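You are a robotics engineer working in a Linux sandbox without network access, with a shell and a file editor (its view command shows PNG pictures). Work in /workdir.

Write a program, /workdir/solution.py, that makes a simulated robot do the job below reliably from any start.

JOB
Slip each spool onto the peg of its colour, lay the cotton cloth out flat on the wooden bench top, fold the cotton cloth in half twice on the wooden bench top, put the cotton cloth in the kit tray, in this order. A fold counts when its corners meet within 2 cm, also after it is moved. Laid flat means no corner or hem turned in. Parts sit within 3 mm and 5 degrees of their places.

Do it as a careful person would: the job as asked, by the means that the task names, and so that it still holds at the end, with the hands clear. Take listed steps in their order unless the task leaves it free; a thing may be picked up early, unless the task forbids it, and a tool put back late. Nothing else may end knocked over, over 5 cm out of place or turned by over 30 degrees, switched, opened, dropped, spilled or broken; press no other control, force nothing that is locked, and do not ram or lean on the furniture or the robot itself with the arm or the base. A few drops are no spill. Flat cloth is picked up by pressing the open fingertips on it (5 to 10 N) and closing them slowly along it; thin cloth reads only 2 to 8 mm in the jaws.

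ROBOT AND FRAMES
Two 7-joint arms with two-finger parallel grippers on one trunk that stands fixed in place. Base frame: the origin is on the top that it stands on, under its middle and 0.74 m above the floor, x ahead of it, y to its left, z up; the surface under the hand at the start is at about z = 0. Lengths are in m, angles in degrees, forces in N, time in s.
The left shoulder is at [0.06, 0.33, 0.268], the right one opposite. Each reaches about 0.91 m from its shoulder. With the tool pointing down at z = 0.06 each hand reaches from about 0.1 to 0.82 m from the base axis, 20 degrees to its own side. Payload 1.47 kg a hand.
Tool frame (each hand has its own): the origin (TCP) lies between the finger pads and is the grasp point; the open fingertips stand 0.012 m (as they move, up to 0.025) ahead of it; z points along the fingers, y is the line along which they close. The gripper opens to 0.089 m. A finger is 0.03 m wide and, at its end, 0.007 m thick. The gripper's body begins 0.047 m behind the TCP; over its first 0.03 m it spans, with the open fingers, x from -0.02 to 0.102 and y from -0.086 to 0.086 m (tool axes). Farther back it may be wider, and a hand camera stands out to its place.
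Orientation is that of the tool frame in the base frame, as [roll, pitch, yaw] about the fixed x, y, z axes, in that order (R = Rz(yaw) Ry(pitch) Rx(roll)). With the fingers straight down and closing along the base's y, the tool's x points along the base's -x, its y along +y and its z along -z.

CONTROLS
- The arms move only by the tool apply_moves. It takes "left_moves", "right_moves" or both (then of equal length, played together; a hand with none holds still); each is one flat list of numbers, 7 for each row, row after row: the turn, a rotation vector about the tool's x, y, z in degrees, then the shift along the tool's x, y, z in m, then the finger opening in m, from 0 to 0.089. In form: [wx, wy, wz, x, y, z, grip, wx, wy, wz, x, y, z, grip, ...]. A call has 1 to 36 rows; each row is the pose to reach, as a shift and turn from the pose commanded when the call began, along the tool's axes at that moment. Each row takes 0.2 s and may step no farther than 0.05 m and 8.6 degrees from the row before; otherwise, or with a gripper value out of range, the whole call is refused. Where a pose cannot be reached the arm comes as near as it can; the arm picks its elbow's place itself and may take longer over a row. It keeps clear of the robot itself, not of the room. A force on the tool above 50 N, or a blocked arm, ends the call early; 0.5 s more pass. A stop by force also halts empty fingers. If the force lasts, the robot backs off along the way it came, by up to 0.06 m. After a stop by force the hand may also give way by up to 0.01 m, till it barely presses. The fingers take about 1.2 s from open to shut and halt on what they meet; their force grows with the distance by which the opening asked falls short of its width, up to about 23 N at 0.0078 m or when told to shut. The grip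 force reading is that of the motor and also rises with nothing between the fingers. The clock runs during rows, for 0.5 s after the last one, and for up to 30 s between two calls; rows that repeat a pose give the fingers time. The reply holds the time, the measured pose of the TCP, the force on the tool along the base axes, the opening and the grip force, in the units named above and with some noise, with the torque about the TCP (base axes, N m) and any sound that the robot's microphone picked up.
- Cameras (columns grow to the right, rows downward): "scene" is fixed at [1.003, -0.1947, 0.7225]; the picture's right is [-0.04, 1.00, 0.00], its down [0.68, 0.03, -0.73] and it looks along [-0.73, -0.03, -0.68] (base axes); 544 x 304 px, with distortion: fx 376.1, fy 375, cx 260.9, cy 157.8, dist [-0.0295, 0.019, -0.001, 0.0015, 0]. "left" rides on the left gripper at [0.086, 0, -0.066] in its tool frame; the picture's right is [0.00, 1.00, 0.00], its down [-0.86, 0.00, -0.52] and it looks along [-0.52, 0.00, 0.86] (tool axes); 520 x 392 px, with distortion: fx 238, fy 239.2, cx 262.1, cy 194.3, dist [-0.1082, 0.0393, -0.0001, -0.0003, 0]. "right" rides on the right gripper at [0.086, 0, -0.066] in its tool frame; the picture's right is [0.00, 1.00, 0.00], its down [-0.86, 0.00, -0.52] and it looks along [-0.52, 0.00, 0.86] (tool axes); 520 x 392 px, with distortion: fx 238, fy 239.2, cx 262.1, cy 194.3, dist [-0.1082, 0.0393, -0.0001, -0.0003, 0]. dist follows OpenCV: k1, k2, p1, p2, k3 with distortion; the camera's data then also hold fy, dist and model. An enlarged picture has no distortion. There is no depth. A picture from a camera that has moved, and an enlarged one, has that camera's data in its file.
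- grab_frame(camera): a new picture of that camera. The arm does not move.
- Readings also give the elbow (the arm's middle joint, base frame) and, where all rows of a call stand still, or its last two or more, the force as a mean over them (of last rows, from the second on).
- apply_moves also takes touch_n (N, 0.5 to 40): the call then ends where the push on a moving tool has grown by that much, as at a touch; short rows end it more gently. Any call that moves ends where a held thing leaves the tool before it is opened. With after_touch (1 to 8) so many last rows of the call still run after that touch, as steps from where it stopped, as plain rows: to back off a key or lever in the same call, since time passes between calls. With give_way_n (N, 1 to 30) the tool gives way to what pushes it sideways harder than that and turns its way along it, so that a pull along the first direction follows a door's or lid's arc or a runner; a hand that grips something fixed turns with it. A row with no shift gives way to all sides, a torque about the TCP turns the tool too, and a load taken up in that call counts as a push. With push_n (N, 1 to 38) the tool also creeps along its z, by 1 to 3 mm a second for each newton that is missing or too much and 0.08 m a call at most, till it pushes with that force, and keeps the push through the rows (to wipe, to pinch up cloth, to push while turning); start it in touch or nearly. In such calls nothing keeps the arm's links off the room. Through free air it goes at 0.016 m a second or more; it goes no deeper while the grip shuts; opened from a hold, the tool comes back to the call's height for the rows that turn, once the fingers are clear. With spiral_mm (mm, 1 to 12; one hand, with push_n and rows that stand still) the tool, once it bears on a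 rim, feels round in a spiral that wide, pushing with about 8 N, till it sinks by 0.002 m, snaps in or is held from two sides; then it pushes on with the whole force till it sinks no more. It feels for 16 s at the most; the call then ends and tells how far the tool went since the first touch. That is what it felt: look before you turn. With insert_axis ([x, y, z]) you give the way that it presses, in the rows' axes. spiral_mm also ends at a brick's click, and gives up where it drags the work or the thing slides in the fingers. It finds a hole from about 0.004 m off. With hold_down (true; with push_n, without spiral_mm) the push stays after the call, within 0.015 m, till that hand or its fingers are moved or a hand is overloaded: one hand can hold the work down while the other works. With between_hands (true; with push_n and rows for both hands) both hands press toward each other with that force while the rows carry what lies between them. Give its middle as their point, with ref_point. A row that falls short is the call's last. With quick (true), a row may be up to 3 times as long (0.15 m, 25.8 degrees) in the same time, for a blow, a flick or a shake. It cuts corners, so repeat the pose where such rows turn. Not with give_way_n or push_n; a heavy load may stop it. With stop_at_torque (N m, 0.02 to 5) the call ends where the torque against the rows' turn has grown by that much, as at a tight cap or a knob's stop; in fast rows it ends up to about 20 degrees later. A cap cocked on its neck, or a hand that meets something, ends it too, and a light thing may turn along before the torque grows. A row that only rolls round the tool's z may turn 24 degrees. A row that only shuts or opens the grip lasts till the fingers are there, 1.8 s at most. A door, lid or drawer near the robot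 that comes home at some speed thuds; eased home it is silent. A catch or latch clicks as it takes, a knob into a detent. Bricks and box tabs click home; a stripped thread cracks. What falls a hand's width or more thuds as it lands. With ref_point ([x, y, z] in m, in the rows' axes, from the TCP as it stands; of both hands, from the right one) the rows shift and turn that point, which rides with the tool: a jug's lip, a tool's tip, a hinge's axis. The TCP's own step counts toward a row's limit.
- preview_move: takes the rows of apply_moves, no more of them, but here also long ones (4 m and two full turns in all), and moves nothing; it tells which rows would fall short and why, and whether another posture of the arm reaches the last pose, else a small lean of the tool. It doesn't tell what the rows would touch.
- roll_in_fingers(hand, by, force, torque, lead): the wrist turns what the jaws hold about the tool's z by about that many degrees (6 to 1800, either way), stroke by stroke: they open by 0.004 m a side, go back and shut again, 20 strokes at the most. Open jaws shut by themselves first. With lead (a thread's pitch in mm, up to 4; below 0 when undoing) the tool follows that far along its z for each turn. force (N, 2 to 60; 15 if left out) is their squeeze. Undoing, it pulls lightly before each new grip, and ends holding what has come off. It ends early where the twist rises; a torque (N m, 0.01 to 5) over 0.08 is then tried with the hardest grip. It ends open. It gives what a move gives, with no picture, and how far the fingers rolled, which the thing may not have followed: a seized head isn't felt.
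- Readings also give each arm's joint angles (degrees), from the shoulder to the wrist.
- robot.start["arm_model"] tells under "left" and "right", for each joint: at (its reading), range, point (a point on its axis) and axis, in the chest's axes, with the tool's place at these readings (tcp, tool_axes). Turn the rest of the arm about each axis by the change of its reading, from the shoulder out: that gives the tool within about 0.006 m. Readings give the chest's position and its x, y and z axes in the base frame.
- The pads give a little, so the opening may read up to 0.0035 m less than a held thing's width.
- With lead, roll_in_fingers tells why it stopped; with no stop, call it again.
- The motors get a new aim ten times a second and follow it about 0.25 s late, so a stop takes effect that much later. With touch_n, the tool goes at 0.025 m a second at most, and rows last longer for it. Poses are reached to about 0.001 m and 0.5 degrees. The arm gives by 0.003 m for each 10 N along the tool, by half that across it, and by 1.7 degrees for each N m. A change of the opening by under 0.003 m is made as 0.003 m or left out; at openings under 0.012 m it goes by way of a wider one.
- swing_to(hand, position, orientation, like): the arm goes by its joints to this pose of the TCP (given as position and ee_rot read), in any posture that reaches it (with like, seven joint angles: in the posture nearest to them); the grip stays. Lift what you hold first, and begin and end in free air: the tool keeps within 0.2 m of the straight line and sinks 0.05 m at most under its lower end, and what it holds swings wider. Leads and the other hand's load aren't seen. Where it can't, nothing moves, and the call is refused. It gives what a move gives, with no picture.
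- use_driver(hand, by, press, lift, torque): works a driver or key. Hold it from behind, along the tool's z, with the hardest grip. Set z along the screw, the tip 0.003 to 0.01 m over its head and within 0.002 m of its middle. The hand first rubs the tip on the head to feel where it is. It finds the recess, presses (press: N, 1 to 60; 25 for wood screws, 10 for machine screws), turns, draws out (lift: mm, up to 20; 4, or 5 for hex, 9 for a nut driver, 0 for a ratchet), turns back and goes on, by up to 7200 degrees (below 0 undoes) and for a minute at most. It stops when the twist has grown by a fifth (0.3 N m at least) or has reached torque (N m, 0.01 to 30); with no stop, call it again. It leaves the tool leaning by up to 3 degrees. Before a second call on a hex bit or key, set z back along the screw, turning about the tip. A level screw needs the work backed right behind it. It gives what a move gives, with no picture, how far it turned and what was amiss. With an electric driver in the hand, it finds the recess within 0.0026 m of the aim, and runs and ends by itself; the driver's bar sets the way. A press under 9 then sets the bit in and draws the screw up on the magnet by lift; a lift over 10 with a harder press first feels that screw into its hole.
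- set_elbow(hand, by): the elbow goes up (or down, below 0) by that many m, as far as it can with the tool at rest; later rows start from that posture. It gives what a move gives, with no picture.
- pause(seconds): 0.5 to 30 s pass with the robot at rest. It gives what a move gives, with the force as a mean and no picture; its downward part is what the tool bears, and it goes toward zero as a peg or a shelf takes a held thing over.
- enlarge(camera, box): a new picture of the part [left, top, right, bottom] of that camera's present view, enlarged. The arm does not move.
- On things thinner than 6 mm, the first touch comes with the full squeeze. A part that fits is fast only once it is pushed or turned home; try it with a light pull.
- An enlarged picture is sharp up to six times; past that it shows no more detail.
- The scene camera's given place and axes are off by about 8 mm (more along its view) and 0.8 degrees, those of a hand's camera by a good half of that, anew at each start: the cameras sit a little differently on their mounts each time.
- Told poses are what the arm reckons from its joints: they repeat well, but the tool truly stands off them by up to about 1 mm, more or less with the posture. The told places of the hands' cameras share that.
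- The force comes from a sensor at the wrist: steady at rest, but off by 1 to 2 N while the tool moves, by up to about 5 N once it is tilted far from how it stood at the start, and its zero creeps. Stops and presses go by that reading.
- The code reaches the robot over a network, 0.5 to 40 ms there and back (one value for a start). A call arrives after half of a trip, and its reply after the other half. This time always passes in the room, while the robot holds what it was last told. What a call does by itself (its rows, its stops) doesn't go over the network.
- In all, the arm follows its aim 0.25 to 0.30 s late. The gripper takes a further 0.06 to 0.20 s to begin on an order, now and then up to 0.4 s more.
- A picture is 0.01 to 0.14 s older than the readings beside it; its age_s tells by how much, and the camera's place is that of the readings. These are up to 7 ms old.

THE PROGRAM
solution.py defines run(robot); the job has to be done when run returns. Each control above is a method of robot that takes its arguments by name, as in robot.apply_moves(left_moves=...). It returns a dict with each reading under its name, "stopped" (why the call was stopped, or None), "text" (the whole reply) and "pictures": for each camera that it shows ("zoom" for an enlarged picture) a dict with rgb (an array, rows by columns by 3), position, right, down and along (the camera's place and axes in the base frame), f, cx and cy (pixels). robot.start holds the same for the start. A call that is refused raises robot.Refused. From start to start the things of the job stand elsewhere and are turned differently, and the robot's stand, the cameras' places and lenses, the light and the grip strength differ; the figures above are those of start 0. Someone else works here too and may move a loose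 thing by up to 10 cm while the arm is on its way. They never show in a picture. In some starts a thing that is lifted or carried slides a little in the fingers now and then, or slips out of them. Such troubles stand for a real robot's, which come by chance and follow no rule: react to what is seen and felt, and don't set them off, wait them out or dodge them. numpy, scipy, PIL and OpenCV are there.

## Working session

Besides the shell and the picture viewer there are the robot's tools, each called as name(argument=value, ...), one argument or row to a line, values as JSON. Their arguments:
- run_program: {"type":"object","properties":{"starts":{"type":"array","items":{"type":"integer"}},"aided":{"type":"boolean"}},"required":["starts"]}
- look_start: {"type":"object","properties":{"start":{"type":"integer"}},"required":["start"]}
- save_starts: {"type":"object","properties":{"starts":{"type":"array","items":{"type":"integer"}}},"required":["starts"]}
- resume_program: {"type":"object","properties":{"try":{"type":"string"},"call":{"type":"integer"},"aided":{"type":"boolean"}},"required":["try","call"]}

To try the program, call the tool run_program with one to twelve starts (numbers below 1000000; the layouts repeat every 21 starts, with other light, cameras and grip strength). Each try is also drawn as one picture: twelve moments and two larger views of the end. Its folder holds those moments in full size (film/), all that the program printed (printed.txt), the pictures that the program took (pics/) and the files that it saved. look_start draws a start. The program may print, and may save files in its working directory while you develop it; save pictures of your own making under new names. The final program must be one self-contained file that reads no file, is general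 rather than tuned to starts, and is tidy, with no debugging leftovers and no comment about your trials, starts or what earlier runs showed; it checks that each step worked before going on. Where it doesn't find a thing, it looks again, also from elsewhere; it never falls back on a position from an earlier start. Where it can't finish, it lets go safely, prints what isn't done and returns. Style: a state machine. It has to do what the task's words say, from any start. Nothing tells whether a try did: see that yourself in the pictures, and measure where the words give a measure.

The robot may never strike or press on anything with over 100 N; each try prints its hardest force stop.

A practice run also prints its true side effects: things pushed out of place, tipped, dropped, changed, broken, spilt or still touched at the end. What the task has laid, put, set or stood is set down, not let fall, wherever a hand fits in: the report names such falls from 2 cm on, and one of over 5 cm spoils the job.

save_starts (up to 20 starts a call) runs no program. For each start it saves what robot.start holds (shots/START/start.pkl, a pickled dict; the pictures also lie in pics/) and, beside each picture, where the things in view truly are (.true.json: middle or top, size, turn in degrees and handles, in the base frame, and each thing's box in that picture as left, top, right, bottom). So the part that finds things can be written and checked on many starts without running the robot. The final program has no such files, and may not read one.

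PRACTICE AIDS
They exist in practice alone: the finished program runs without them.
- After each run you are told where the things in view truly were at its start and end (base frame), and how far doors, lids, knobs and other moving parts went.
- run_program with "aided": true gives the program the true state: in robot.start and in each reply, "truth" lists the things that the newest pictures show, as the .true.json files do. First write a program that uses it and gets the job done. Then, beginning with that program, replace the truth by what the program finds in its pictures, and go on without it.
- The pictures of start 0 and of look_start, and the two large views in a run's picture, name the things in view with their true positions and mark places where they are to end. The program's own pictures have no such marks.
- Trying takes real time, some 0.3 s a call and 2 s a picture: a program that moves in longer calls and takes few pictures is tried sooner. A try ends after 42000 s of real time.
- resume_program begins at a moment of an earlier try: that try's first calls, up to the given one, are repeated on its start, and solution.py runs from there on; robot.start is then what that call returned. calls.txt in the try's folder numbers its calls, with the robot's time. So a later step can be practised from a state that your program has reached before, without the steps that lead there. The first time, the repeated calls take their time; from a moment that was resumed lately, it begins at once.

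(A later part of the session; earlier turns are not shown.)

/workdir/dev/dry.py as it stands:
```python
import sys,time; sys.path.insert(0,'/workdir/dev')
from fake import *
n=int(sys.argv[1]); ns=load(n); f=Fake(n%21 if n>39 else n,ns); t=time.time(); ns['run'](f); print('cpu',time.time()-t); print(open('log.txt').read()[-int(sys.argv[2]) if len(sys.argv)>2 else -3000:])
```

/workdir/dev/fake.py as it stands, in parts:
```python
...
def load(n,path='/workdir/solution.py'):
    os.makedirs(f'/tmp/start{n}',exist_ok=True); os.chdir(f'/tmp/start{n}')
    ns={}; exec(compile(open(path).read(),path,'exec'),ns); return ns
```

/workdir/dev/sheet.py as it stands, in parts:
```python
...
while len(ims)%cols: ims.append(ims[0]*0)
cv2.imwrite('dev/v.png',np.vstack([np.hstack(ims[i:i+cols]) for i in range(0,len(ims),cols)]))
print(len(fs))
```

run_program(
  starts=[20,41,62,83,104,125,146,167,188,209,230,251],
  aided=true,
)

```text
start 20: the program ran to its end; ended at 186 s after 83 calls; force stops 0; side effects: none; picture: runs/011_start20/film.png
truly, at the start (base frame, m): twine spool middle [0.507, 0.232, 0.027], turned 170.0 degrees; twine spool middle [0.514, 0.332, 0.027], turned 170.0 degrees; twine spool middle [0.38, 0.264, 0.027], turned 170.0 degrees; twine spool middle [0.422, 0.358, 0.027], turned 170.0 degrees; cotton cloth middle [0.284, -0.3, 0.026], its own corners [[0.187, -0.368, 0.001], [0.284, -0.344, 0.02], [0.389, -0.386, 0.002], [0.233, -0.181, 0.001]], 28% lying open; wooden bench top top [0.218, 0.18, 0.0], turned 90.0 degrees; kit tray top [0.458, 0.3, 0.006], turned -10.0 degrees; kit tray middle [0.463, 0.331, 0.025], turned -10.0 degrees
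truly, at the end (base frame, m): twine spool middle [0.507, 0.232, 0.027], turned 170.0 degrees; twine spool middle [0.514, 0.332, 0.027], turned 170.0 degrees; twine spool middle [0.38, 0.264, 0.027], turned 170.0 degrees; twine spool middle [0.422, 0.358, 0.027], turned 170.0 degrees; cotton cloth middle [0.472, -0.067, 0.012], its own corners [[0.382, -0.023, 0.013], [0.395, -0.025, 0.006], [0.514, -0.106, 0.001], [0.485, 0.059, 0.012]], 28% lying open; wooden bench top top [0.218, 0.18, 0.0], turned 90.0 degrees; kit tray top [0.458, 0.3, 0.006], turned -10.0 degrees; kit tray middle [0.463, 0.331, 0.025], turned -10.0 degrees

start 41: the program ran to its end; ended at 54 s after 23 calls; force stops 0; side effects: none; picture: runs/011_start41/film.png
truly, at the start (base frame, m): twine spool middle [0.507, 0.232, 0.027], turned 170.0 degrees; twine spool middle [0.514, 0.332, 0.027], turned 170.0 degrees; twine spool middle [0.38, 0.264, 0.027], turned 170.0 degrees; twine spool middle [0.422, 0.358, 0.027], turned 170.0 degrees; cotton cloth middle [0.284, -0.3, 0.026], its own corners [[0.187, -0.368, 0.001], [0.284, -0.344, 0.02], [0.389, -0.386, 0.002], [0.233, -0.181, 0.001]], 28% lying open; wooden bench top top [0.218, 0.18, 0.0], turned 90.0 degrees; kit tray top [0.458, 0.3, 0.006], turned -10.0 degrees; kit tray middle [0.463, 0.331, 0.025], turned -10.0 degrees
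truly, at the end (base frame, m): twine spool middle [0.507, 0.232, 0.027], turned 170.0 degrees; twine spool middle [0.514, 0.332, 0.027], turned 170.0 degrees; twine spool middle [0.38, 0.264, 0.027], turned 170.0 degrees; twine spool middle [0.422, 0.358, 0.027], turned 170.0 degrees; cotton cloth middle [0.386, 0.068, 0.015], its own corners [[0.287, 0.146, 0.001], [0.354, -0.003, 0.005], [0.315, 0.077, 0.005], [0.607, 0.097, 0.001]], 30% lying open; wooden bench top top [0.218, 0.18, 0.0], turned 90.0 degrees; kit tray top [0.458, 0.3, 0.006], turned -10.0 degrees; kit tray middle [0.463, 0.331, 0.025], turned -10.0 degrees

start 62: the program ran to its end; ended at 222 s after 106 calls; force stops 0; side effects: none; picture: runs/011_start62/film.png
truly, at the start (base frame, m): twine spool middle [0.507, 0.232, 0.027], turned 170.0 degrees; twine spool middle [0.514, 0.332, 0.027], turned 170.0 degrees; twine spool middle [0.38, 0.264, 0.027], turned 170.0 degrees; twine spool middle [0.422, 0.358, 0.027], turned 170.0 degrees; cotton cloth middle [0.284, -0.3, 0.026], its own corners [[0.187, -0.368, 0.001], [0.284, -0.344, 0.02], [0.389, -0.386, 0.002], [0.233, -0.181, 0.001]], 28% lying open; wooden bench top top [0.218, 0.18, 0.0], turned 90.0 degrees; kit tray top [0.458, 0.3, 0.006], turned -10.0 degrees; kit tray middle [0.463, 0.331, 0.025], turned -10.0 degrees
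truly, at the end (base frame, m): twine spool middle [0.507, 0.232, 0.027], turned 170.0 degrees; twine spool middle [0.514, 0.332, 0.027], turned 170.0 degrees; twine spool middle [0.38, 0.264, 0.027], turned 170.0 degrees; twine spool middle [0.422, 0.358, 0.027], turned 170.0 degrees; cotton cloth middle [0.41, -0.079, 0.013], its own corners [[0.353, -0.027, 0.002], [0.332, -0.048, 0.001], [0.342, -0.188, 0.001], [0.39, 0.1, 0.004]], 25% lying open; wooden bench top top [0.218, 0.18, 0.0], turned 90.0 degrees; kit tray top [0.458, 0.3, 0.006], turned -10.0 degrees; kit tray middle [0.463, 0.331, 0.025], turned -10.0 degrees

start 83: the program ran to its end; ended at 215 s after 89 calls; force stops 0; side effects: none; picture: runs/011_start83/film.png
truly, at the start (base frame, m): twine spool middle [0.507, 0.232, 0.027], turned 170.0 degrees; twine spool middle [0.514, 0.332, 0.027], turned 170.0 degrees; twine spool middle [0.38, 0.264, 0.027], turned 170.0 degrees; twine spool middle [0.422, 0.358, 0.027], turned 170.0 degrees; cotton cloth middle [0.284, -0.3, 0.026], its own corners [[0.187, -0.368, 0.001], [0.284, -0.344, 0.02], [0.389, -0.386, 0.002], [0.233, -0.181, 0.001]], 28% lying open; wooden bench top top [0.218, 0.18, 0.0], turned 90.0 degrees; kit tray top [0.458, 0.3, 0.006], turned -10.0 degrees; kit tray middle [0.463, 0.331, 0.025], turned -10.0 degrees
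truly, at the end (base frame, m): twine spool middle [0.507, 0.232, 0.027], turned 170.0 degrees; twine spool middle [0.514, 0.332, 0.027], turned 170.0 degrees; twine spool middle [0.38, 0.264, 0.027], turned 170.0 degrees; twine spool middle [0.422, 0.358, 0.027], turned 170.0 degrees; cotton cloth middle [0.47, -0.079, 0.003], its own corners [[0.333, 0.091, 0.001], [0.338, -0.255, 0.005], [0.472, -0.243, 0.001], [0.539, 0.105, 0.001]], 68% lying open; wooden bench top top [0.218, 0.18, 0.0], turned 90.0 degrees; kit tray top [0.458, 0.3, 0.006], turned -10.0 degrees; kit tray middle [0.463, 0.331, 0.025], turned -10.0 degrees

start 104: the program ran to its end; ended at 200 s after 78 calls; force stops 0; side effects: none; picture: runs/011_start104/film.png
truly, at the start (base frame, m): twine spool middle [0.507, 0.232, 0.027], turned 170.0 degrees; twine spool middle [0.514, 0.332, 0.027], turned 170.0 degrees; twine spool middle [0.38, 0.264, 0.027], turned 170.0 degrees; twine spool middle [0.422, 0.358, 0.027], turned 170.0 degrees; cotton cloth middle [0.284, -0.3, 0.026], its own corners [[0.187, -0.368, 0.001], [0.284, -0.344, 0.02], [0.389, -0.386, 0.002], [0.233, -0.181, 0.001]], 28% lying open; wooden bench top top [0.218, 0.18, 0.0], turned 90.0 degrees; kit tray top [0.458, 0.3, 0.006], turned -10.0 degrees; kit tray middle [0.463, 0.331, 0.025], turned -10.0 degrees
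truly, at the end (base frame, m): twine spool middle [0.507, 0.232, 0.027], turned 170.0 degrees; twine spool middle [0.514, 0.332, 0.027], turned 170.0 degrees; twine spool middle [0.38, 0.264, 0.027], turned 170.0 degrees; twine spool middle [0.422, 0.358, 0.027], turned 170.0 degrees; cotton cloth middle [0.472, -0.086, 0.016], its own corners [[0.406, -0.02, 0.029], [0.417, -0.053, 0.001], [0.531, -0.127, 0.001], [0.487, 0.003, 0.001]], 24% lying open; wooden bench top top [0.218, 0.18, 0.0], turned 90.0 degrees; kit tray top [0.458, 0.3, 0.006], turned -10.0 degrees; kit tray middle [0.463, 0.331, 0.025], turned -10.0 degrees

start 125: the program ran to its end; ended at 184 s after 81 calls; force stops 0; side effects: none; picture: runs/011_start125/film.png
truly, at the start (base frame, m): twine spool middle [0.507, 0.232, 0.027], turned 170.0 degrees; twine spool middle [0.514, 0.332, 0.027], turned 170.0 degrees; twine spool middle [0.38, 0.264, 0.027], turned 170.0 degrees; twine spool middle [0.422, 0.358, 0.027], turned 170.0 degrees; cotton cloth middle [0.284, -0.3, 0.026], its own corners [[0.187, -0.368, 0.001], [0.284, -0.344, 0.02], [0.389, -0.386, 0.002], [0.233, -0.181, 0.001]], 28% lying open; wooden bench top top [0.218, 0.18, 0.0], turned 90.0 degrees; kit tray top [0.458, 0.3, 0.006], turned -10.0 degrees; kit tray middle [0.463, 0.331, 0.025], turned -10.0 degrees
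truly, at the end (base frame, m): twine spool middle [0.507, 0.232, 0.027], turned 170.0 degrees; twine spool middle [0.514, 0.332, 0.027], turned 170.0 degrees; twine spool middle [0.38, 0.264, 0.027], turned 170.0 degrees; twine spool middle [0.422, 0.358, 0.027], turned 170.0 degrees; cotton cloth middle [0.467, -0.093, 0.008], its own corners [[0.419, -0.042, 0.008], [0.42, -0.024, 0.001], [0.404, 0.032, 0.007], [0.449, 0.007, 0.001]], 22% lying open; wooden bench top top [0.218, 0.18, 0.0], turned 90.0 degrees; kit tray top [0.458, 0.3, 0.006], turned -10.0 degrees; kit tray middle [0.463, 0.331, 0.025], turned -10.0 degrees

start 146: the program ran to its end; ended at 195 s after 78 calls; force stops 0; side effects: none; picture: runs/011_start146/film.png
truly, at the start (base frame, m): twine spool middle [0.507, 0.232, 0.027], turned 170.0 degrees; twine spool middle [0.514, 0.332, 0.027], turned 170.0 degrees; twine spool middle [0.38, 0.264, 0.027], turned 170.0 degrees; twine spool middle [0.422, 0.358, 0.027], turned 170.0 degrees; cotton cloth middle [0.284, -0.3, 0.026], its own corners [[0.187, -0.368, 0.001], [0.284, -0.344, 0.02], [0.389, -0.386, 0.002], [0.233, -0.181, 0.001]], 28% lying open; wooden bench top top [0.218, 0.18, 0.0], turned 90.0 degrees; kit tray top [0.458, 0.3, 0.006], turned -10.0 degrees; kit tray middle [0.463, 0.331, 0.025], turned -10.0 degrees
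truly, at the end (base frame, m): twine spool middle [0.507, 0.232, 0.027], turned 170.0 degrees; twine spool middle [0.514, 0.332, 0.027], turned 170.0 degrees; twine spool middle [0.38, 0.264, 0.027], turned 170.0 degrees; twine spool middle [0.422, 0.358, 0.027], turned 170.0 degrees; cotton cloth middle [0.445, -0.063, 0.014], its own corners [[0.391, -0.02, 0.003], [0.431, -0.042, 0.011], [0.541, -0.16, 0.001], [0.377, 0.08, 0.001]], 24% lying open; wooden bench top top [0.218, 0.18, 0.0], turned 90.0 degrees; kit tray top [0.458, 0.3, 0.006], turned -10.0 degrees; kit tray middle [0.463, 0.331, 0.025], turned -10.0 degrees

start 167: the program ran to its end; ended at 196 s after 81 calls; force stops 0; side effects: none; picture: runs/011_start167/film.png
truly, at the start (base frame, m): twine spool middle [0.507, 0.232, 0.027], turned 170.0 degrees; twine spool middle [0.514, 0.332, 0.027], turned 170.0 degrees; twine spool middle [0.38, 0.264, 0.027], turned 170.0 degrees; twine spool middle [0.422, 0.358, 0.027], turned 170.0 degrees; cotton cloth middle [0.284, -0.3, 0.026], its own corners [[0.187, -0.368, 0.001], [0.284, -0.344, 0.02], [0.389, -0.386, 0.002], [0.233, -0.181, 0.001]], 28% lying open; wooden bench top top [0.218, 0.18, 0.0], turned 90.0 degrees; kit tray top [0.458, 0.3, 0.006], turned -10.0 degrees; kit tray middle [0.463, 0.331, 0.025], turned -10.0 degrees
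truly, at the end (base frame, m): twine spool middle [0.507, 0.232, 0.027], turned 170.0 degrees; twine spool middle [0.514, 0.332, 0.027], turned 170.0 degrees; twine spool middle [0.38, 0.264, 0.027], turned 170.0 degrees; twine spool middle [0.422, 0.358, 0.027], turned 170.0 degrees; cotton cloth middle [0.493, -0.088, 0.008], its own corners [[0.445, 0.014, 0.001], [0.469, -0.049, 0.001], [0.508, -0.031, 0.001], [0.48, 0.018, 0.001]], 27% lying open; wooden bench top top [0.218, 0.18, 0.0], turned 90.0 degrees; kit tray top [0.458, 0.3, 0.006], turned -10.0 degrees; kit tray middle [0.463, 0.331, 0.025], turned -10.0 degrees

start 188: the program ran to its end; ended at 171 s after 84 calls; force stops 0; side effects: none; picture: runs/011_start188/film.png
truly, at the start (base frame, m): twine spool middle [0.507, 0.232, 0.027], turned 170.0 degrees; twine spool middle [0.514, 0.332, 0.027], turned 170.0 degrees; twine spool middle [0.38, 0.264, 0.027], turned 170.0 degrees; twine spool middle [0.422, 0.358, 0.027], turned 170.0 degrees; cotton cloth middle [0.284, -0.3, 0.026], its own corners [[0.187, -0.368, 0.001], [0.284, -0.344, 0.02], [0.389, -0.386, 0.002], [0.233, -0.181, 0.001]], 28% lying open; wooden bench top top [0.218, 0.18, 0.0], turned 90.0 degrees; kit tray top [0.458, 0.3, 0.006], turned -10.0 degrees; kit tray middle [0.463, 0.331, 0.025], turned -10.0 degrees
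truly, at the end (base frame, m): twine spool middle [0.507, 0.232, 0.027], turned 170.0 degrees; twine spool middle [0.514, 0.332, 0.027], turned 170.0 degrees; twine spool middle [0.38, 0.264, 0.027], turned 170.0 degrees; twine spool middle [0.422, 0.358, 0.027], turned 170.0 degrees; cotton cloth middle [0.438, -0.1, 0.003], its own corners [[0.362, -0.038, 0.012], [0.394, -0.021, 0.001], [0.35, -0.002, 0.006], [0.34, -0.034, 0.006]], 29% lying open; wooden bench top top [0.218, 0.18, 0.0], turned 90.0 degrees; kit tray top [0.458, 0.3, 0.006], turned -10.0 degrees; kit tray middle [0.463, 0.331, 0.025], turned -10.0 degrees

start 209: the program ran to its end; ended at 48 s after 18 calls; force stops 0; side effects: kit cloth is still touched; picture: runs/011_start209/film.png
truly, at the start (base frame, m): twine spool middle [0.507, 0.232, 0.027], turned 170.0 degrees; twine spool middle [0.514, 0.332, 0.027], turned 170.0 degrees; twine spool middle [0.38, 0.264, 0.027], turned 170.0 degrees; twine spool middle [0.422, 0.358, 0.027], turned 170.0 degrees; cotton cloth middle [0.284, -0.3, 0.026], its own corners [[0.187, -0.368, 0.001], [0.284, -0.344, 0.02], [0.389, -0.386, 0.002], [0.233, -0.181, 0.001]], 28% lying open; wooden bench top top [0.218, 0.18, 0.0], turned 90.0 degrees; kit tray top [0.458, 0.3, 0.006], turned -10.0 degrees; kit tray middle [0.463, 0.331, 0.025], turned -10.0 degrees
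truly, at the end (base frame, m): twine spool middle [0.507, 0.232, 0.027], turned 170.0 degrees; twine spool middle [0.514, 0.332, 0.027], turned 170.0 degrees; twine spool middle [0.38, 0.264, 0.027], turned 170.0 degrees; twine spool middle [0.422, 0.358, 0.027], turned 170.0 degrees; cotton cloth middle [0.325, -0.224, 0.073], its own corners [[0.138, -0.14, 0.001], [0.359, -0.364, 0.003], [0.414, -0.254, 0.227], [0.454, -0.184, 0.001]], 43% lying open; wooden bench top top [0.218, 0.18, 0.0], turned 90.0 degrees; kit tray top [0.458, 0.3, 0.006], turned -10.0 degrees

start 230: the program ran to its end; ended at 180 s after 87 calls; force stops 0; side effects: none; picture: runs/011_start230/film.png
truly, at the start (base frame, m): twine spool middle [0.507, 0.232, 0.027], turned 170.0 degrees; twine spool middle [0.514, 0.332, 0.027], turned 170.0 degrees; twine spool middle [0.38, 0.264, 0.027], turned 170.0 degrees; twine spool middle [0.422, 0.358, 0.027], turned 170.0 degrees; cotton cloth middle [0.284, -0.3, 0.026], its own corners [[0.187, -0.368, 0.001], [0.284, -0.344, 0.02], [0.389, -0.386, 0.002], [0.233, -0.181, 0.001]], 28% lying open; wooden bench top top [0.218, 0.18, 0.0], turned 90.0 degrees; kit tray top [0.458, 0.3, 0.006], turned -10.0 degrees; kit tray middle [0.463, 0.331, 0.025], turned -10.0 degrees
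truly, at the end (base frame, m): twine spool middle [0.507, 0.232, 0.027], turned 170.0 degrees; twine spool middle [0.514, 0.332, 0.027], turned 170.0 degrees; twine spool middle [0.38, 0.264, 0.027], turned 170.0 degrees; twine spool middle [0.422, 0.358, 0.027], turned 170.0 degrees; cotton cloth middle [0.446, -0.081, 0.014], its own corners [[0.368, -0.02, 0.01], [0.368, -0.062, 0.012], [0.509, -0.151, 0.001], [0.453, 0.029, 0.001]], 25% lying open; wooden bench top top [0.218, 0.18, 0.0], turned 90.0 degrees; kit tray top [0.458, 0.3, 0.006], turned -10.0 degrees; kit tray middle [0.463, 0.331, 0.025], turned -10.0 degrees

start 251: the program ran to its end; ended at 74 s after 27 calls; force stops 0; side effects: none; picture: runs/011_start251/film.png
truly, at the start (base frame, m): twine spool middle [0.507, 0.232, 0.027], turned 170.0 degrees; twine spool middle [0.514, 0.332, 0.027], turned 170.0 degrees; twine spool middle [0.38, 0.264, 0.027], turned 170.0 degrees; twine spool middle [0.422, 0.358, 0.027], turned 170.0 degrees; cotton cloth middle [0.284, -0.3, 0.026], its own corners [[0.187, -0.368, 0.001], [0.284, -0.344, 0.02], [0.389, -0.386, 0.002], [0.233, -0.181, 0.001]], 28% lying open; kit tray top [0.458, 0.3, 0.006], turned -10.0 degrees; kit tray middle [0.463, 0.331, 0.025], turned -10.0 degrees
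truly, at the end (base frame, m): twine spool middle [0.507, 0.232, 0.027], turned 170.0 degrees; twine spool middle [0.514, 0.332, 0.027], turned 170.0 degrees; twine spool middle [0.38, 0.264, 0.027], turned 170.0 degrees; twine spool middle [0.422, 0.358, 0.027], turned 170.0 degrees; cotton cloth middle [0.378, 0.089, 0.011], its own corners [[0.263, 0.12, 0.017], [0.342, 0.057, 0.001], [0.327, 0.042, 0.003], [0.582, 0.115, 0.004]], 34% lying open; wooden bench top top [0.218, 0.18, 0.0], turned 90.0 degrees; kit tray top [0.458, 0.3, 0.006], turned -10.0 degrees; kit tray middle [0.463, 0.331, 0.025], turned -10.0 degrees
```

```bash
cd /workdir; for s in 20 41 62 83 104 125 146 167 188 209 230 251; do echo "== $s"; grep -E '^(VAR|PINCH|TROUBLE|span|FOLD2|WHY|TRUE (laid|fold))' runs/011_start$s/log.txt | sed -e 's/^PINCH \[/P[/; s/left/L/g; s/right/R/g; s/False//; s/True//; s/, {.*//; s/ call [0-9]*//; s/, /,/g' | cut -c1-135 | grep -v ^span; done
```

```text
== 20
VAR perp 0.04 free 
P['R'] 0.04 7  w0 [0.0015] [28.1] w [0.0015] [27.7]
P['L'] 0.04 7  w0 [0.0024] [3.7] w [0.0024] [4.0]
TRUE laid1 ([[0.263,0.113,0.001],[0.268,-0.237,0.009],[0.568,-0.233,0.001],[0.59,0.083,0.001]],0.94,0.018
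P['L','R'] 0.04 7  w0 [0.0,0.0024] [22.3,5.9] w [0.0,0.0024] [22.9,6.6]
P['L','R'] 0.05 7  w0 [0.0027,0.0024] [7.1,9.3] w [0.0027,0.0024] [6.9,8.7]
TRUE laid2 ([[0.263,0.111,0.004],[0.258,-0.223,0.001],[0.561,-0.249,0.005],[0.568,0.09,0.001]],0.89,0.02
P['L','R'] 0.04 7  w0 [0.0024,0.0024] [4.0,12.0] w [0.0024,0.0024] [3.5,12.0]
TRUE laid3 ([[0.265,0.111,0.003],[0.268,-0.232,0.013],[0.602,-0.244,0.001],[0.586,0.09,0.001]],0.95,0.016
P['L','R'] 0.04 7  w0 [0.002,0.002] [27.8,4.9] w [0.002,0.002] [27.7,3.9]
TRUE fold1 ([[0.402,0.116,0.004],[0.388,-0.228,0.015],[0.38,-0.252,0.001],[0.373,0.093,0.012]],0.52,0.018
FOLD2 0.075 0.05
P['R'] 0.05 8  w0 [0.002] [8.8] w [0.002] [8.3]
TRUE fold2 ([[0.382,-0.023,0.013],[0.395,-0.025,0.006],[0.514,-0.106,0.001],[0.485,0.059,0.012]],0.28,0.048
== 41
VAR perp 0.04 spread 
P['R'] 0.04 7  w0 [0.0011] [0.3] w [0.0008] [0.1]
P['L'] 0.04 7  w0 [0.0019] [27.9] w [0.0019] [28.3]
TRUE laid1 ([[0.287,0.146,0.001],[0.354,-0.003,0.005],[0.315,0.077,0.005],[0.607,0.097,0.001]],0.3,0.048
WHY ('gap',np.float64(-0.036),'arms',np.float64(-0.036),[12,12],'wall',[np.float64(0.118),np.float64(0.165)],[[0.35,0.15,0.11],[0.37,0.
TROUBLE no safe path ['  File "solution.py",line 438,in run','           ~~~~~^^^^^^^^^^^^^^^^^^^^^^^^^^^^^^^','    g.go({h:[dict(p=[*q
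== 62
VAR perp 0.03 free 
P['R'] 0.03 7  w0 [0.0] [22.6] w [0.0] [22.4]
P['R'] 0.04 7  w0 [0.0024] [5.1] w [0.0024] [4.5]
P['L'] 0.03 7  w0 [0.0] [1.0] w [0.0] [0.1]
P['L'] 0.04 7  w0 [0.0024] [27.9] w [0.002] [28.0]
TRUE laid1 ([[0.282,0.134,0.001],[0.272,-0.213,0.01],[0.608,-0.233,0.001],[0.578,0.084,0.001]],0.88,0.022
P['L','R'] 0.03 7  w0 [0.0,0.0] [22.7,0.5] w [0.0,0.0] [22.5,0.1]
P['L','R'] 0.04 7  w0 [0.0024,0.0024] [4.1,2.9] w [0.0024,0.0024] [3.7,3.6]
TRUE laid2 ([[0.252,0.101,0.001],[0.258,-0.232,0.001],[0.587,-0.253,0.002],[0.579,0.09,0.005]],0.9,0.033
P['L','R'] 0.03 7  w0 [0.002,0.0] [7.9,22.4] w [0.002,0.0] [8.0,22.4]
P['L','R'] 0.04 7  w0 [0.0036,0.0024] [3.0,5.0] w [0.002,0.0024] [27.7,4.2]
TRUE laid3 ([[0.302,0.124,0.001],[0.325,-0.22,0.001],[0.598,-0.228,0.001],[0.606,0.099,0.001]],0.86,0.02
P['L','R'] 0.03 7  w0 [0.0003,0.0] [1.5,0.7] w [0.0,0.0] [0.0,0.1]
P['L','R'] 0.04 7  w0 [0.0024,0.0024] [3.6,7.8] w [0.0024,0.0024] [3.1,7.6]
TRUE fold1 ([[0.379,0.109,0.001],[0.383,-0.243,0.001],[0.386,-0.25,0.001],[0.383,0.098,0.001]],0.5,0.011
FOLD2 0.02 0.05
P['R'] 0.05 8  w0 [0.0027] [5.1] w [0.0027] [5.6]
TRUE fold2 ([[0.353,-0.027,0.002],[0.332,-0.048,0.001],[0.342,-0.188,0.001],[0.39,0.1,0.004]],0.25,0.051
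== 83
VAR perp 0.03 spread 
P['R'] 0.03 7  w0 [0.0] [0.5] w [0.0] [0.1]
P['R'] 0.04 7  w0 [0.0023] [6.0] w [0.0023] [5.5]
P['L'] 0.03 7  w0 [0.0] [21.9] w [0.0] [21.8]
P['L'] 0.04 7  w0 [0.0023] [6.9] w [0.0023] [6.6]
TRUE laid1 ([[0.282,0.132,0.001],[0.266,-0.214,0.01],[0.603,-0.24,0.001],[0.608,0.099,0.001]],0.93,0.02
P['L','R'] 0.03 7  w0 [0.0007,0.0] [0.2,21.9] w [0.0007,0.0] [0.1,22.3]
P['L','R'] 0.04 7  w0 [0.0023,0.0023] [2.9,5.8] w [0.0023,0.0023] [2.7,6.0]
TRUE laid2 ([[0.245,0.098,0.001],[0.233,-0.246,0.008],[0.52,-0.25,0.001],[0.548,0.094,0.001]],0.9,0.018
P['L','R'] 0.03 7  w0 [0.0012,0.0] [3.1,21.8] w [0.0012,0.0] [3.4,22.1]
P['L','R'] 0.04 7  w0 [0.0021,0.0023] [27.1,5.1] w [0.0021,0.0023] [26.6,5.0]
TRUE laid3 ([[0.323,0.099,0.001],[0.334,-0.253,0.006],[0.482,-0.238,0.001],[0.535,0.11,0.001]],0.73,0.024
P['L','R'] 0.03 7  w0 [0.0,0.0] [22.3,1.6] w [0.0,0.0] [22.1,0.1]
P['L','R'] 0.04 7  w0 [0.0,0.0064] [21.9,8.2] w [0.0,0.0016] [21.6,25.6]
TROUBLE no grip ['  File "solution.py",line 452,in run','          ^^^^^^^^^^^^^^^^^^^^^^^^','']
== 104
VAR perp 0.05 free 
P['R'] 0.05 7  w0 [0.0021] [27.6] w [0.0021] [28.5]
P['L'] 0.05 7  w0 [0.0024] [5.1] w [0.0024] [4.5]
TRUE laid1 ([[0.264,0.113,0.001],[0.268,-0.236,0.01],[0.581,-0.242,0.002],[0.603,0.098,0.001]],0.9,0.032
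P['L','R'] 0.05 7  w0 [0.0024,0.0024] [5.2,2.8] w [0.0024,0.0024] [5.4,3.4]
TRUE laid2 ([[0.296,0.107,0.001],[0.256,-0.222,0.001],[0.584,-0.251,0.002],[0.552,0.096,0.001]],0.86,0.021
P['L','R'] 0.05 7  w0 [0.0028,0.0021] [4.2,27.8] w [0.0024,0.0021] [3.5,27.7]
TRUE laid3 ([[0.304,0.148,0.001],[0.274,-0.2,0.014],[0.595,-0.24,0.001],[0.546,0.104,0.001]],0.87,0.025
P['L','R'] 0.05 7  w0 [0.0024,0.0024] [3.2,5.8] w [0.0024,0.0024] [3.3,6.0]
TRUE fold1 ([[0.429,0.126,0.001],[0.393,-0.22,0.014],[0.358,-0.27,0.002],[0.379,0.077,0.001]],0.57,0.018
FOLD2 0.075 0.05
P['R'] 0.05 8  w0 [0.0032] [3.4] w [0.0021] [27.9]
TRUE fold2 ([[0.406,-0.02,0.029],[0.417,-0.053,0.001],[0.531,-0.127,0.001],[0.487,0.003,0.001]],0.24,0.041
== 125
VAR perp 0.05 spread 
P['R'] 0.05 7  w0 [0.0024] [11.4] w [0.0024] [11.0]
P['L'] 0.05 7  w0 [0.0024] [8.5] w [0.0024] [8.0]
TRUE laid1 ([[0.264,0.116,0.001],[0.264,-0.235,0.009],[0.613,-0.244,0.001],[0.61,0.093,0.001]],0.94,0.018
P['L','R'] 0.05 7  w0 [0.0024,0.0024] [7.1,4.9] w [0.0024,0.0024] [7.6,5.0]
TRUE laid2 ([[0.263,0.096,0.001],[0.24,-0.23,0.001],[0.548,-0.252,0.001],[0.546,0.101,0.001]],0.84,0.028
P['L','R'] 0.05 7  w0 [0.0019,0.0024] [28.0,5.6] w [0.0019,0.0024] [27.9,4.4]
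TRUE laid3 ([[0.301,0.111,0.002],[0.297,-0.237,0.01],[0.547,-0.243,0.003],[0.549,0.109,0.001]],0.84,0.032
P['L','R'] 0.05 7  w0 [0.0024,0.0024] [10.3,10.8] w [0.0024,0.0024] [10.2,10.8]
TRUE fold1 ([[0.424,0.107,0.004],[0.417,-0.239,0.01],[0.412,-0.242,0.001],[0.355,0.102,0.004]],0.52,0.023
FOLD2 0.075 0.07
P['R'] 0.07 8  w0 [0.0032] [4.5] w [0.0032] [3.5]
TRUE fold2 ([[0.419,-0.042,0.008],[0.42,-0.024,0.001],[0.404,0.032,0.007],[0.449,0.007,0.001]],0.22,0.035
== 146
VAR perp 0.04 free 
P['R'] 0.04 7  w0 [0.0015] [27.8] w [0.0015] [28.0]
P['L'] 0.04 7  w0 [0.0025] [8.4] w [0.0025] [8.6]
TRUE laid1 ([[0.267,0.121,0.001],[0.268,-0.23,0.009],[0.557,-0.23,0.001],[0.604,0.079,0.001]],0.92,0.02
P['L','R'] 0.04 7  w0 [0.0015,0.0025] [27.7,11.8] w [0.0015,0.0025] [28.3,11.5]
TRUE laid2 ([[0.26,0.104,0.004],[0.264,-0.233,0.001],[0.551,-0.243,0.001],[0.542,0.068,0.001]],0.86,0.029
P['L','R'] 0.04 7  w0 [0.004,0.002] [5.1,27.9] w [0.002,0.002] [28.1,27.7]
TRUE laid3 ([[0.362,0.143,0.001],[0.3,-0.203,0.007],[0.584,-0.246,0.001],[0.52,0.101,0.001]],0.73,0.021
P['L','R'] 0.04 7  w0 [0.002,0.002] [11.1,27.6] w [0.002,0.002] [11.2,27.2]
TRUE fold1 ([[0.449,0.131,0.001],[0.418,-0.22,0.011],[0.387,-0.255,0.001],[0.384,0.074,0.001]],0.53,0.026
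FOLD2 0.02 0.05
P['R'] 0.05 8  w0 [0.0025] [11.5] w [0.0025] [11.1]
TRUE fold2 ([[0.391,-0.02,0.003],[0.431,-0.042,0.011],[0.541,-0.16,0.001],[0.377,0.08,0.001]],0.24,0.05
== 167
VAR perp 0.04 spread 
P['R'] 0.04 7  w0 [0.0017] [22.1] w [0.0017] [21.6]
P['L'] 0.04 7  w0 [0.0029] [6.0] w [0.0024] [5.3]
TRUE laid1 ([[0.266,0.122,0.001],[0.267,-0.231,0.01],[0.566,-0.232,0.001],[0.613,0.084,0.001]],0.94,0.019
P['L','R'] 0.04 7  w0 [0.0024,0.0024] [2.4,2.4] w [0.0017,0.0024] [22.0,2.4]
TRUE laid2 ([[0.263,0.105,0.003],[0.236,-0.238,0.003],[0.582,-0.257,0.008],[0.592,0.061,0.001]],0.89,0.019
P['L','R'] 0.04 7  w0 [0.0031,0.0031] [4.0,3.3] w [0.0029,0.0019] [3.6,22.0]
TRUE laid3 ([[0.267,0.119,0.001],[0.263,-0.235,0.007],[0.614,-0.229,0.002],[0.606,0.086,0.001]],0.92,0.019
P['L','R'] 0.04 7  w0 [0.0031,0.0019] [3.1,22.4] w [0.0019,0.0019] [22.1,22.0]
TRUE fold1 ([[0.376,0.113,0.001],[0.374,-0.242,0.007],[0.374,-0.244,0.001],[0.372,0.106,0.001]],0.5,0.019
FOLD2 0.125 0.05
P['R'] 0.05 8  w0 [0.0043] [5.0] w [0.0041] [4.9]
TRUE fold2 ([[0.445,0.014,0.001],[0.469,-0.049,0.001],[0.508,-0.031,0.001],[0.48,0.018,0.001]],0.27,0.029
== 188
VAR par 0.04 free 
P['R'] 0.04 7  w0 [0.0025] [8.7] w [0.0025] [8.6]
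P['L'] 0.04 7  w0 [0.0015] [21.6] w [0.0015] [22.0]
TRUE laid1 ([[0.286,0.125,0.001],[0.231,-0.217,0.011],[0.579,-0.23,0.001],[0.581,0.072,0.001]],0.88,0.035
P['L','R'] 0.04 7  w0 [0.0,0.0028] [0.9,5.6] w [0.0,0.0025] [0.2,4.9]
P['L','R'] 0.05 7  w0 [0.0025,0.0068] [22.2,13.8] w [0.0025,0.0065] [21.8,13.0]
TRUE laid2 ([[0.264,0.072,0.002],[0.281,-0.218,0.001],[0.61,-0.261,0.001],[0.612,0.091,0.001]],0.92,0.019
P['L','R'] 0.04 7  w0 [0.0031,0.0028] [6.6,21.7] w [0.0019,0.0019] [21.6,21.8]
TRUE laid3 ([[0.23,0.095,0.003],[0.248,-0.252,0.004],[0.555,-0.235,0.001],[0.577,0.096,0.001]],0.95,0.016
P['L','R'] 0.04 7  w0 [0.0031,0.0025] [6.9,5.3] w [0.0019,0.0025] [4.3,4.5]
TRUE fold1 ([[0.366,0.097,0.008],[0.39,-0.248,0.007],[0.416,-0.244,0.001],[0.334,0.089,0.001]],0.48,0.02
FOLD2 0.075 0.05
P['R'] 0.05 8  w0 [0.004] [22.3] w [0.004] [22.0]
TRUE fold2 ([[0.362,-0.038,0.012],[0.394,-0.021,0.001],[0.35,-0.002,0.006],[0.34,-0.034,0.006]],0.29,0.024
== 209
VAR par 0.04 spread 
P['R'] 0.04 7  w0 [0.0008] [1.5] w [0.0] [0.1]
P['R'] 0.05 7  w0 [0.012] [22.4] w [0.012] [22.2]
P['L'] 0.04 7  w0 [0.002] [10.7] w [0.0012] [8.3]
TROUBLE stopped in row 12 (L hand): the held thing L the tool; the commanded pose is now the measured one ['  File "solution.py",line 4
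== 230
VAR par 0.05 spread 
P['R'] 0.05 7  w0 [0.0026] [4.3] w [0.0026] [4.1]
P['L'] 0.05 7  w0 [0.0051] [3.2] w [0.0019] [27.9]
TRUE laid1 ([[0.279,0.114,0.001],[0.232,-0.225,0.012],[0.575,-0.234,0.001],[0.573,0.087,0.001]],0.83,0.039
P['L','R'] 0.05 7  w0 [0.0035,0.0019] [27.7,27.7] w [0.0026,0.0019] [27.7,28.2]
TRUE laid2 ([[0.266,0.102,0.001],[0.266,-0.234,0.001],[0.611,-0.24,0.001],[0.55,0.1,0.001]],0.89,0.028
P['L','R'] 0.05 7  w0 [0.0038,0.0032] [10.4,9.0] w [0.0026,0.0032] [27.8,9.2]
TRUE laid3 ([[0.296,0.136,0.002],[0.236,-0.207,0.002],[0.581,-0.23,0.001],[0.58,0.098,0.001]],0.87,0.027
P['L','R'] 0.05 7  w0 [0.0,0.0026] [21.6,3.2] w [0.0,0.0026] [21.8,3.1]
P['L','R'] 0.060000000000000005 7  w0 [0.0019,0.0019] [27.8,28.1] w [0.0019,0.0019] [27.6,28.0]
TRUE fold1 ([[0.413,0.11,0.001],[0.388,-0.231,0.003],[0.399,-0.253,0.001],[0.418,0.072,0.001]],0.45,0.027
FOLD2 0.02 0.05
P['R'] 0.05 8  w0 [0.0026] [4.3] w [0.0019] [4.0]
TRUE fold2 ([[0.368,-0.02,0.01],[0.368,-0.062,0.012],[0.509,-0.151,0.001],[0.453,0.029,0.001]],0.25,0.044
== 251
VAR par 0.03 free 
P['R'] 0.03 7  w0 [0.0013] [0.7] w [0.0007] [0.0]
P['L'] 0.03 7  w0 [0.0007] [1.0] w [0.0] [0.1]
P['L'] 0.04 7  w0 [0.0026] [2.8] w [0.002] [26.9]
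TRUE laid1 ([[0.263,0.12,0.017],[0.342,0.057,0.001],[0.327,0.042,0.003],[0.582,0.115,0.004]],0.34,0.036
WHY ('gap',np.float64(-0.08),'arms',np.float64(-0.08),[12,12],'wall',[np.float64(0.115),np.float64(0.165)],[[0.28,0.12,0.1],[0.31,0.08,
TROUBLE no safe path ['  File "solution.py",line 438,in run','           ~~~~~^^^^^^^^^^^^^^^^^^^^^^^^^^^^^^^','    g.go({h:[dict(p=[*q
```

```bash
cd /workdir; cat > dev/tags.py <<'E'
import sys,glob,cv2,numpy as np,pickle,os
# tags.py RUN starts(comma|all) tag[,tag] cols scale
run,starts,tags,cols,sc=sys.argv[1],sys.argv[2],sys.argv[3].split(','),int(sys.argv[4]),float(sys.argv[5])
ds=sorted(glob.glob(f'runs/{run}_start*'),key=lambda d:int(d.split('start')[-1])) if starts=='all' else [f'runs/{run}_start{s}' for s in starts.split(',')]
ims=[]
for d in ds:
    fs=sorted(f for t in tags for f in glob.glob(f'{d}/k*_{t}*.pkl'))
    row=[]
    for f in fs:
        x=pickle.load(open(f,'rb'))['pic']['rgb'][...,::-1]; x=cv2.copyMakeBorder(x[:392,:520],0,392-min(392,x.shape[0]),0,0,0)
        x=cv2.resize(x,None,fx=sc,fy=sc,interpolation=cv2.INTER_AREA)
        cv2.putText(x,d.split('start')[-1]+' '+os.path.basename(f)[1:-4],(3,13),0,0.42,(0,0,255),1); row.append(x)
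    if cols<0:
        row=row[:-cols]
        while row and len(row)<-cols: row.append(row[0]*0)
    ims+=row
cols=abs(cols)
while len(ims)%cols: ims.append(ims[0]*0)
cv2.imwrite('dev/v.png',np.vstack([np.hstack(ims[i:i+cols]) for i in range(0,len(ims),cols)])); print(len(ims))
E
python3 dev/tags.py 011 20,62,83,104,125,146,167,188,230 laid,fold -5 0.5
```

```text
45
```

View /workdir/dev/v.png

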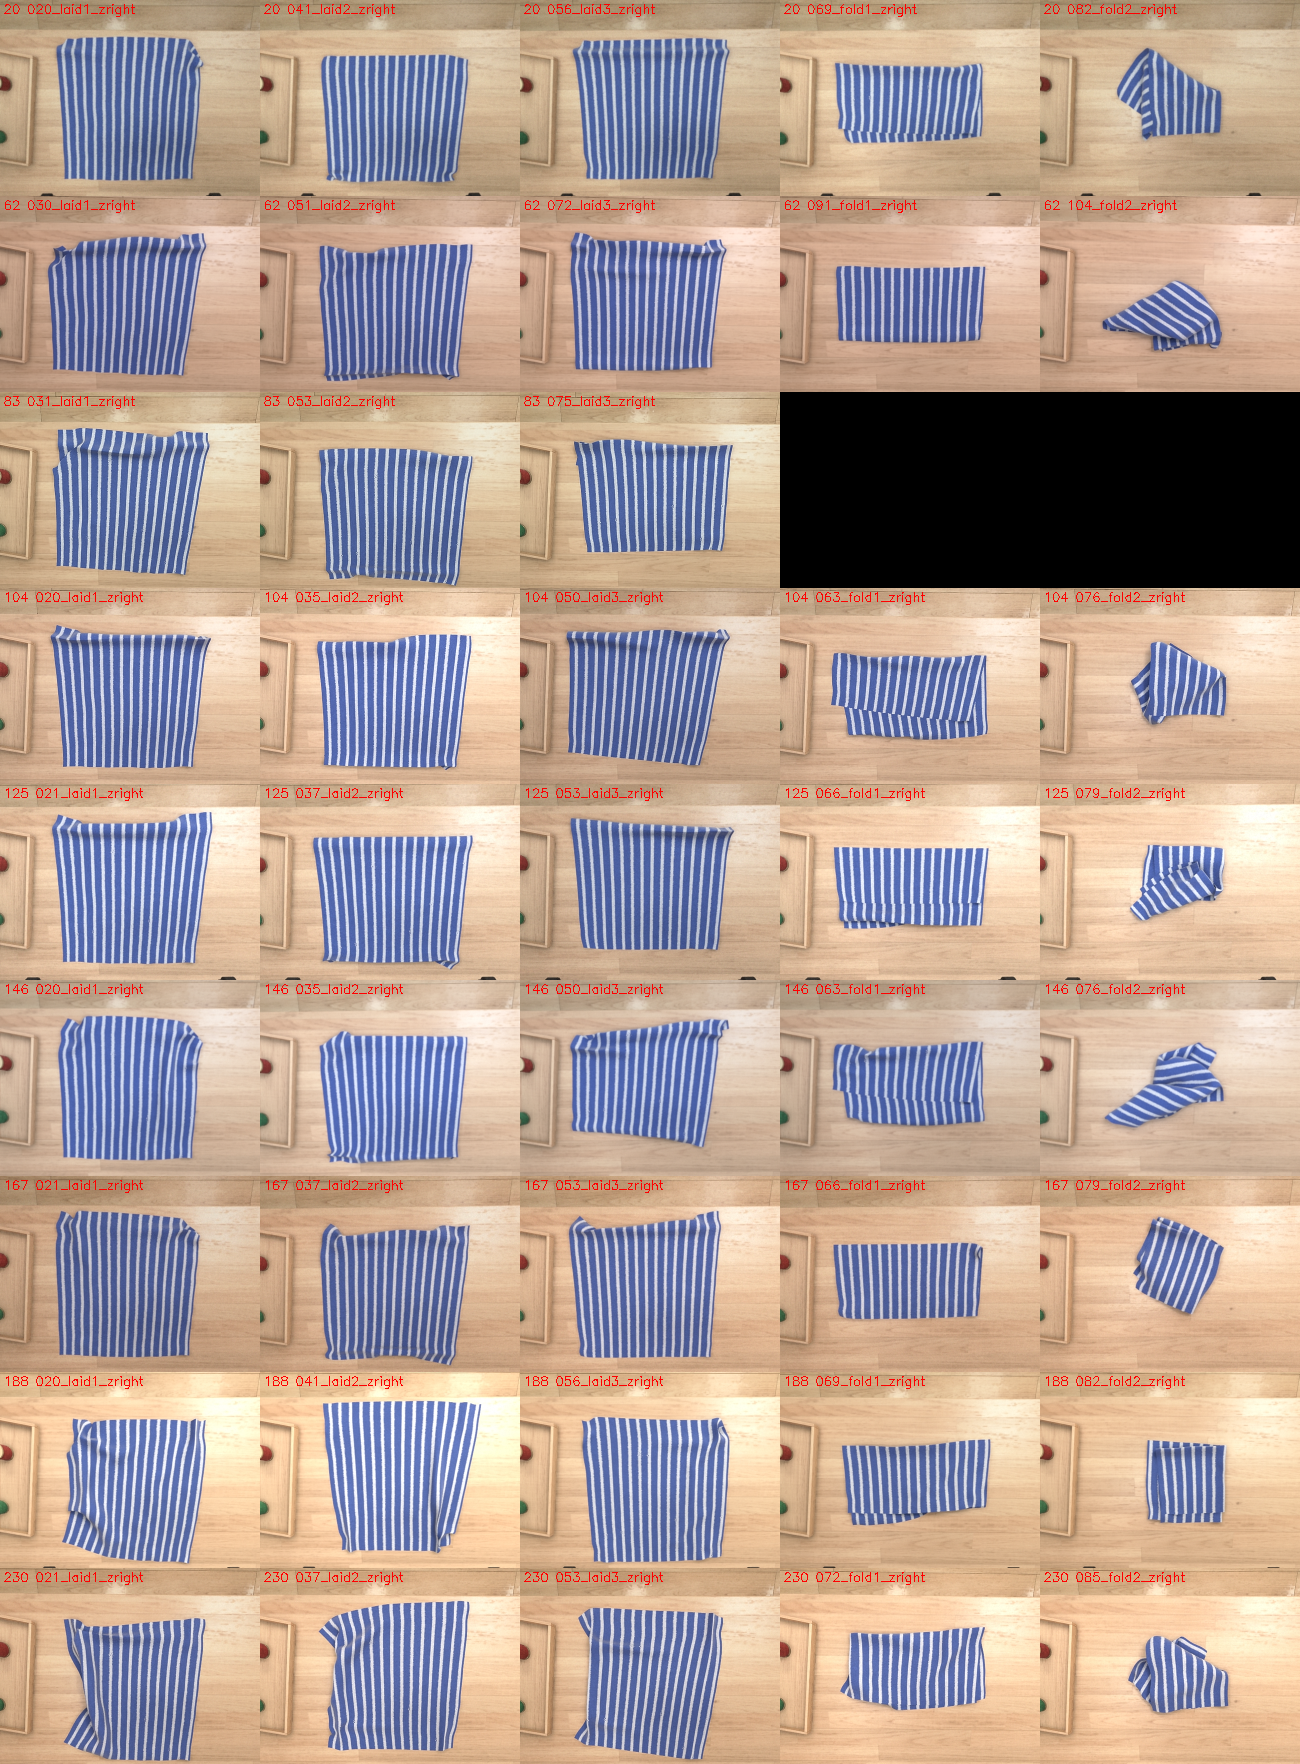

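```bash
cd /workdir
python3 dev/tags.py 011 125,167,188 pinch 6 0.55; grep -h -A1 TEXT runs/011_start20/log.txt | head -c 1800; grep -E '^TRUE (down|opened|laid|hanging|taut)' runs/011_start125/log.txt | sed 's/, {.*//' | head -20
```

```text
30
TEXT time_s: 28.2
left_position: [0.2601, -0.2031, 0.0255]
--
TEXT time_s: 62.8
left_position: [0.2938, 0.0982, 0.0254]
TRUE taut call 14 ([[0.367, 0.137, 0.029], [0.383, -0.184, 0.027], [0.409, -0.21, 0.315], [0.409, 0.146, 0.314]], 0.07, 0.346
TRUE down call 16 ([[0.262, 0.115, 0.001], [0.264, -0.235, 0.009], [0.581, -0.247, 0.001], [0.582, 0.102, 0.001]], 0.89, 0.025
TRUE opened call 18 ([[0.264, 0.116, 0.001], [0.264, -0.235, 0.009], [0.613, -0.244, 0.001], [0.61, 0.093, 0.001]], 0.94, 0.018
TRUE laid1 call 21 ([[0.264, 0.116, 0.001], [0.264, -0.235, 0.009], [0.613, -0.244, 0.001], [0.61, 0.093, 0.001]], 0.94, 0.018
TRUE taut call 30 ([[0.395, 0.151, 0.312], [0.389, -0.207, 0.313], [0.4, -0.208, 0.025], [0.399, 0.142, 0.027]], 0.06, 0.347
TRUE down call 32 ([[0.271, 0.101, 0.003], [0.266, -0.245, 0.001], [0.552, -0.252, 0.001], [0.549, 0.101, 0.001]], 0.81, 0.031
TRUE opened call 34 ([[0.263, 0.096, 0.001], [0.24, -0.23, 0.001], [0.548, -0.252, 0.001], [0.546, 0.101, 0.001]], 0.84, 0.027
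TRUE laid2 call 37 ([[0.263, 0.096, 0.001], [0.24, -0.23, 0.001], [0.548, -0.252, 0.001], [0.546, 0.101, 0.001]], 0.84, 0.028
TRUE taut call 46 ([[0.391, 0.147, 0.064], [0.389, -0.196, 0.062], [0.401, -0.205, 0.282], [0.403, 0.149, 0.28]], 0.06, 0.347
TRUE down call 48 ([[0.301, 0.111, 0.002], [0.297, -0.237, 0.01], [0.546, -0.241, 0.003], [0.547, 0.109, 0.001]], 0.81, 0.031
TRUE opened call 50 ([[0.301, 0.111, 0.002], [0.297, -0.237, 0.01], [0.547, -0.243, 0.001], [0.548, 0.108, 0.001]], 0.81, 0.03
TRUE laid3 call 53 ([[0.301, 0.111, 0.002], [0.297, -0.237, 0.01], [0.547, -0.243, 0.003], [0.549, 0.109, 0.001]], 0.84, 0.032
TRUE hanging call 61 ([[0.328, 0.105, 0.082], [0.321, -0.243, 0.078], [0.372, -0.249, 0.001], [0.343, 0.098, 0.001]], 0.18, 0.202
TRUE down call 63 ([[0.424, 0.107, 0.004], [0.418, -0.239, 0.011], [0.412, -0.242, 0.001], [0.355, 0.102, 0.004]], 0.51, 0.024
TRUE hanging call 74 ([[0.427, 0.038, 0.073], [0.432, -0.002, 0.05], [0.391, 0.05, 0.001], [0.445, 0.057, 0.027]], 0.08, 0.227
TRUE down call 76 ([[0.419, -0.042, 0.009], [0.42, -0.024, 0.001], [0.404, 0.032, 0.008], [0.448, 0.007, 0.001]], 0.21, 0.039
```

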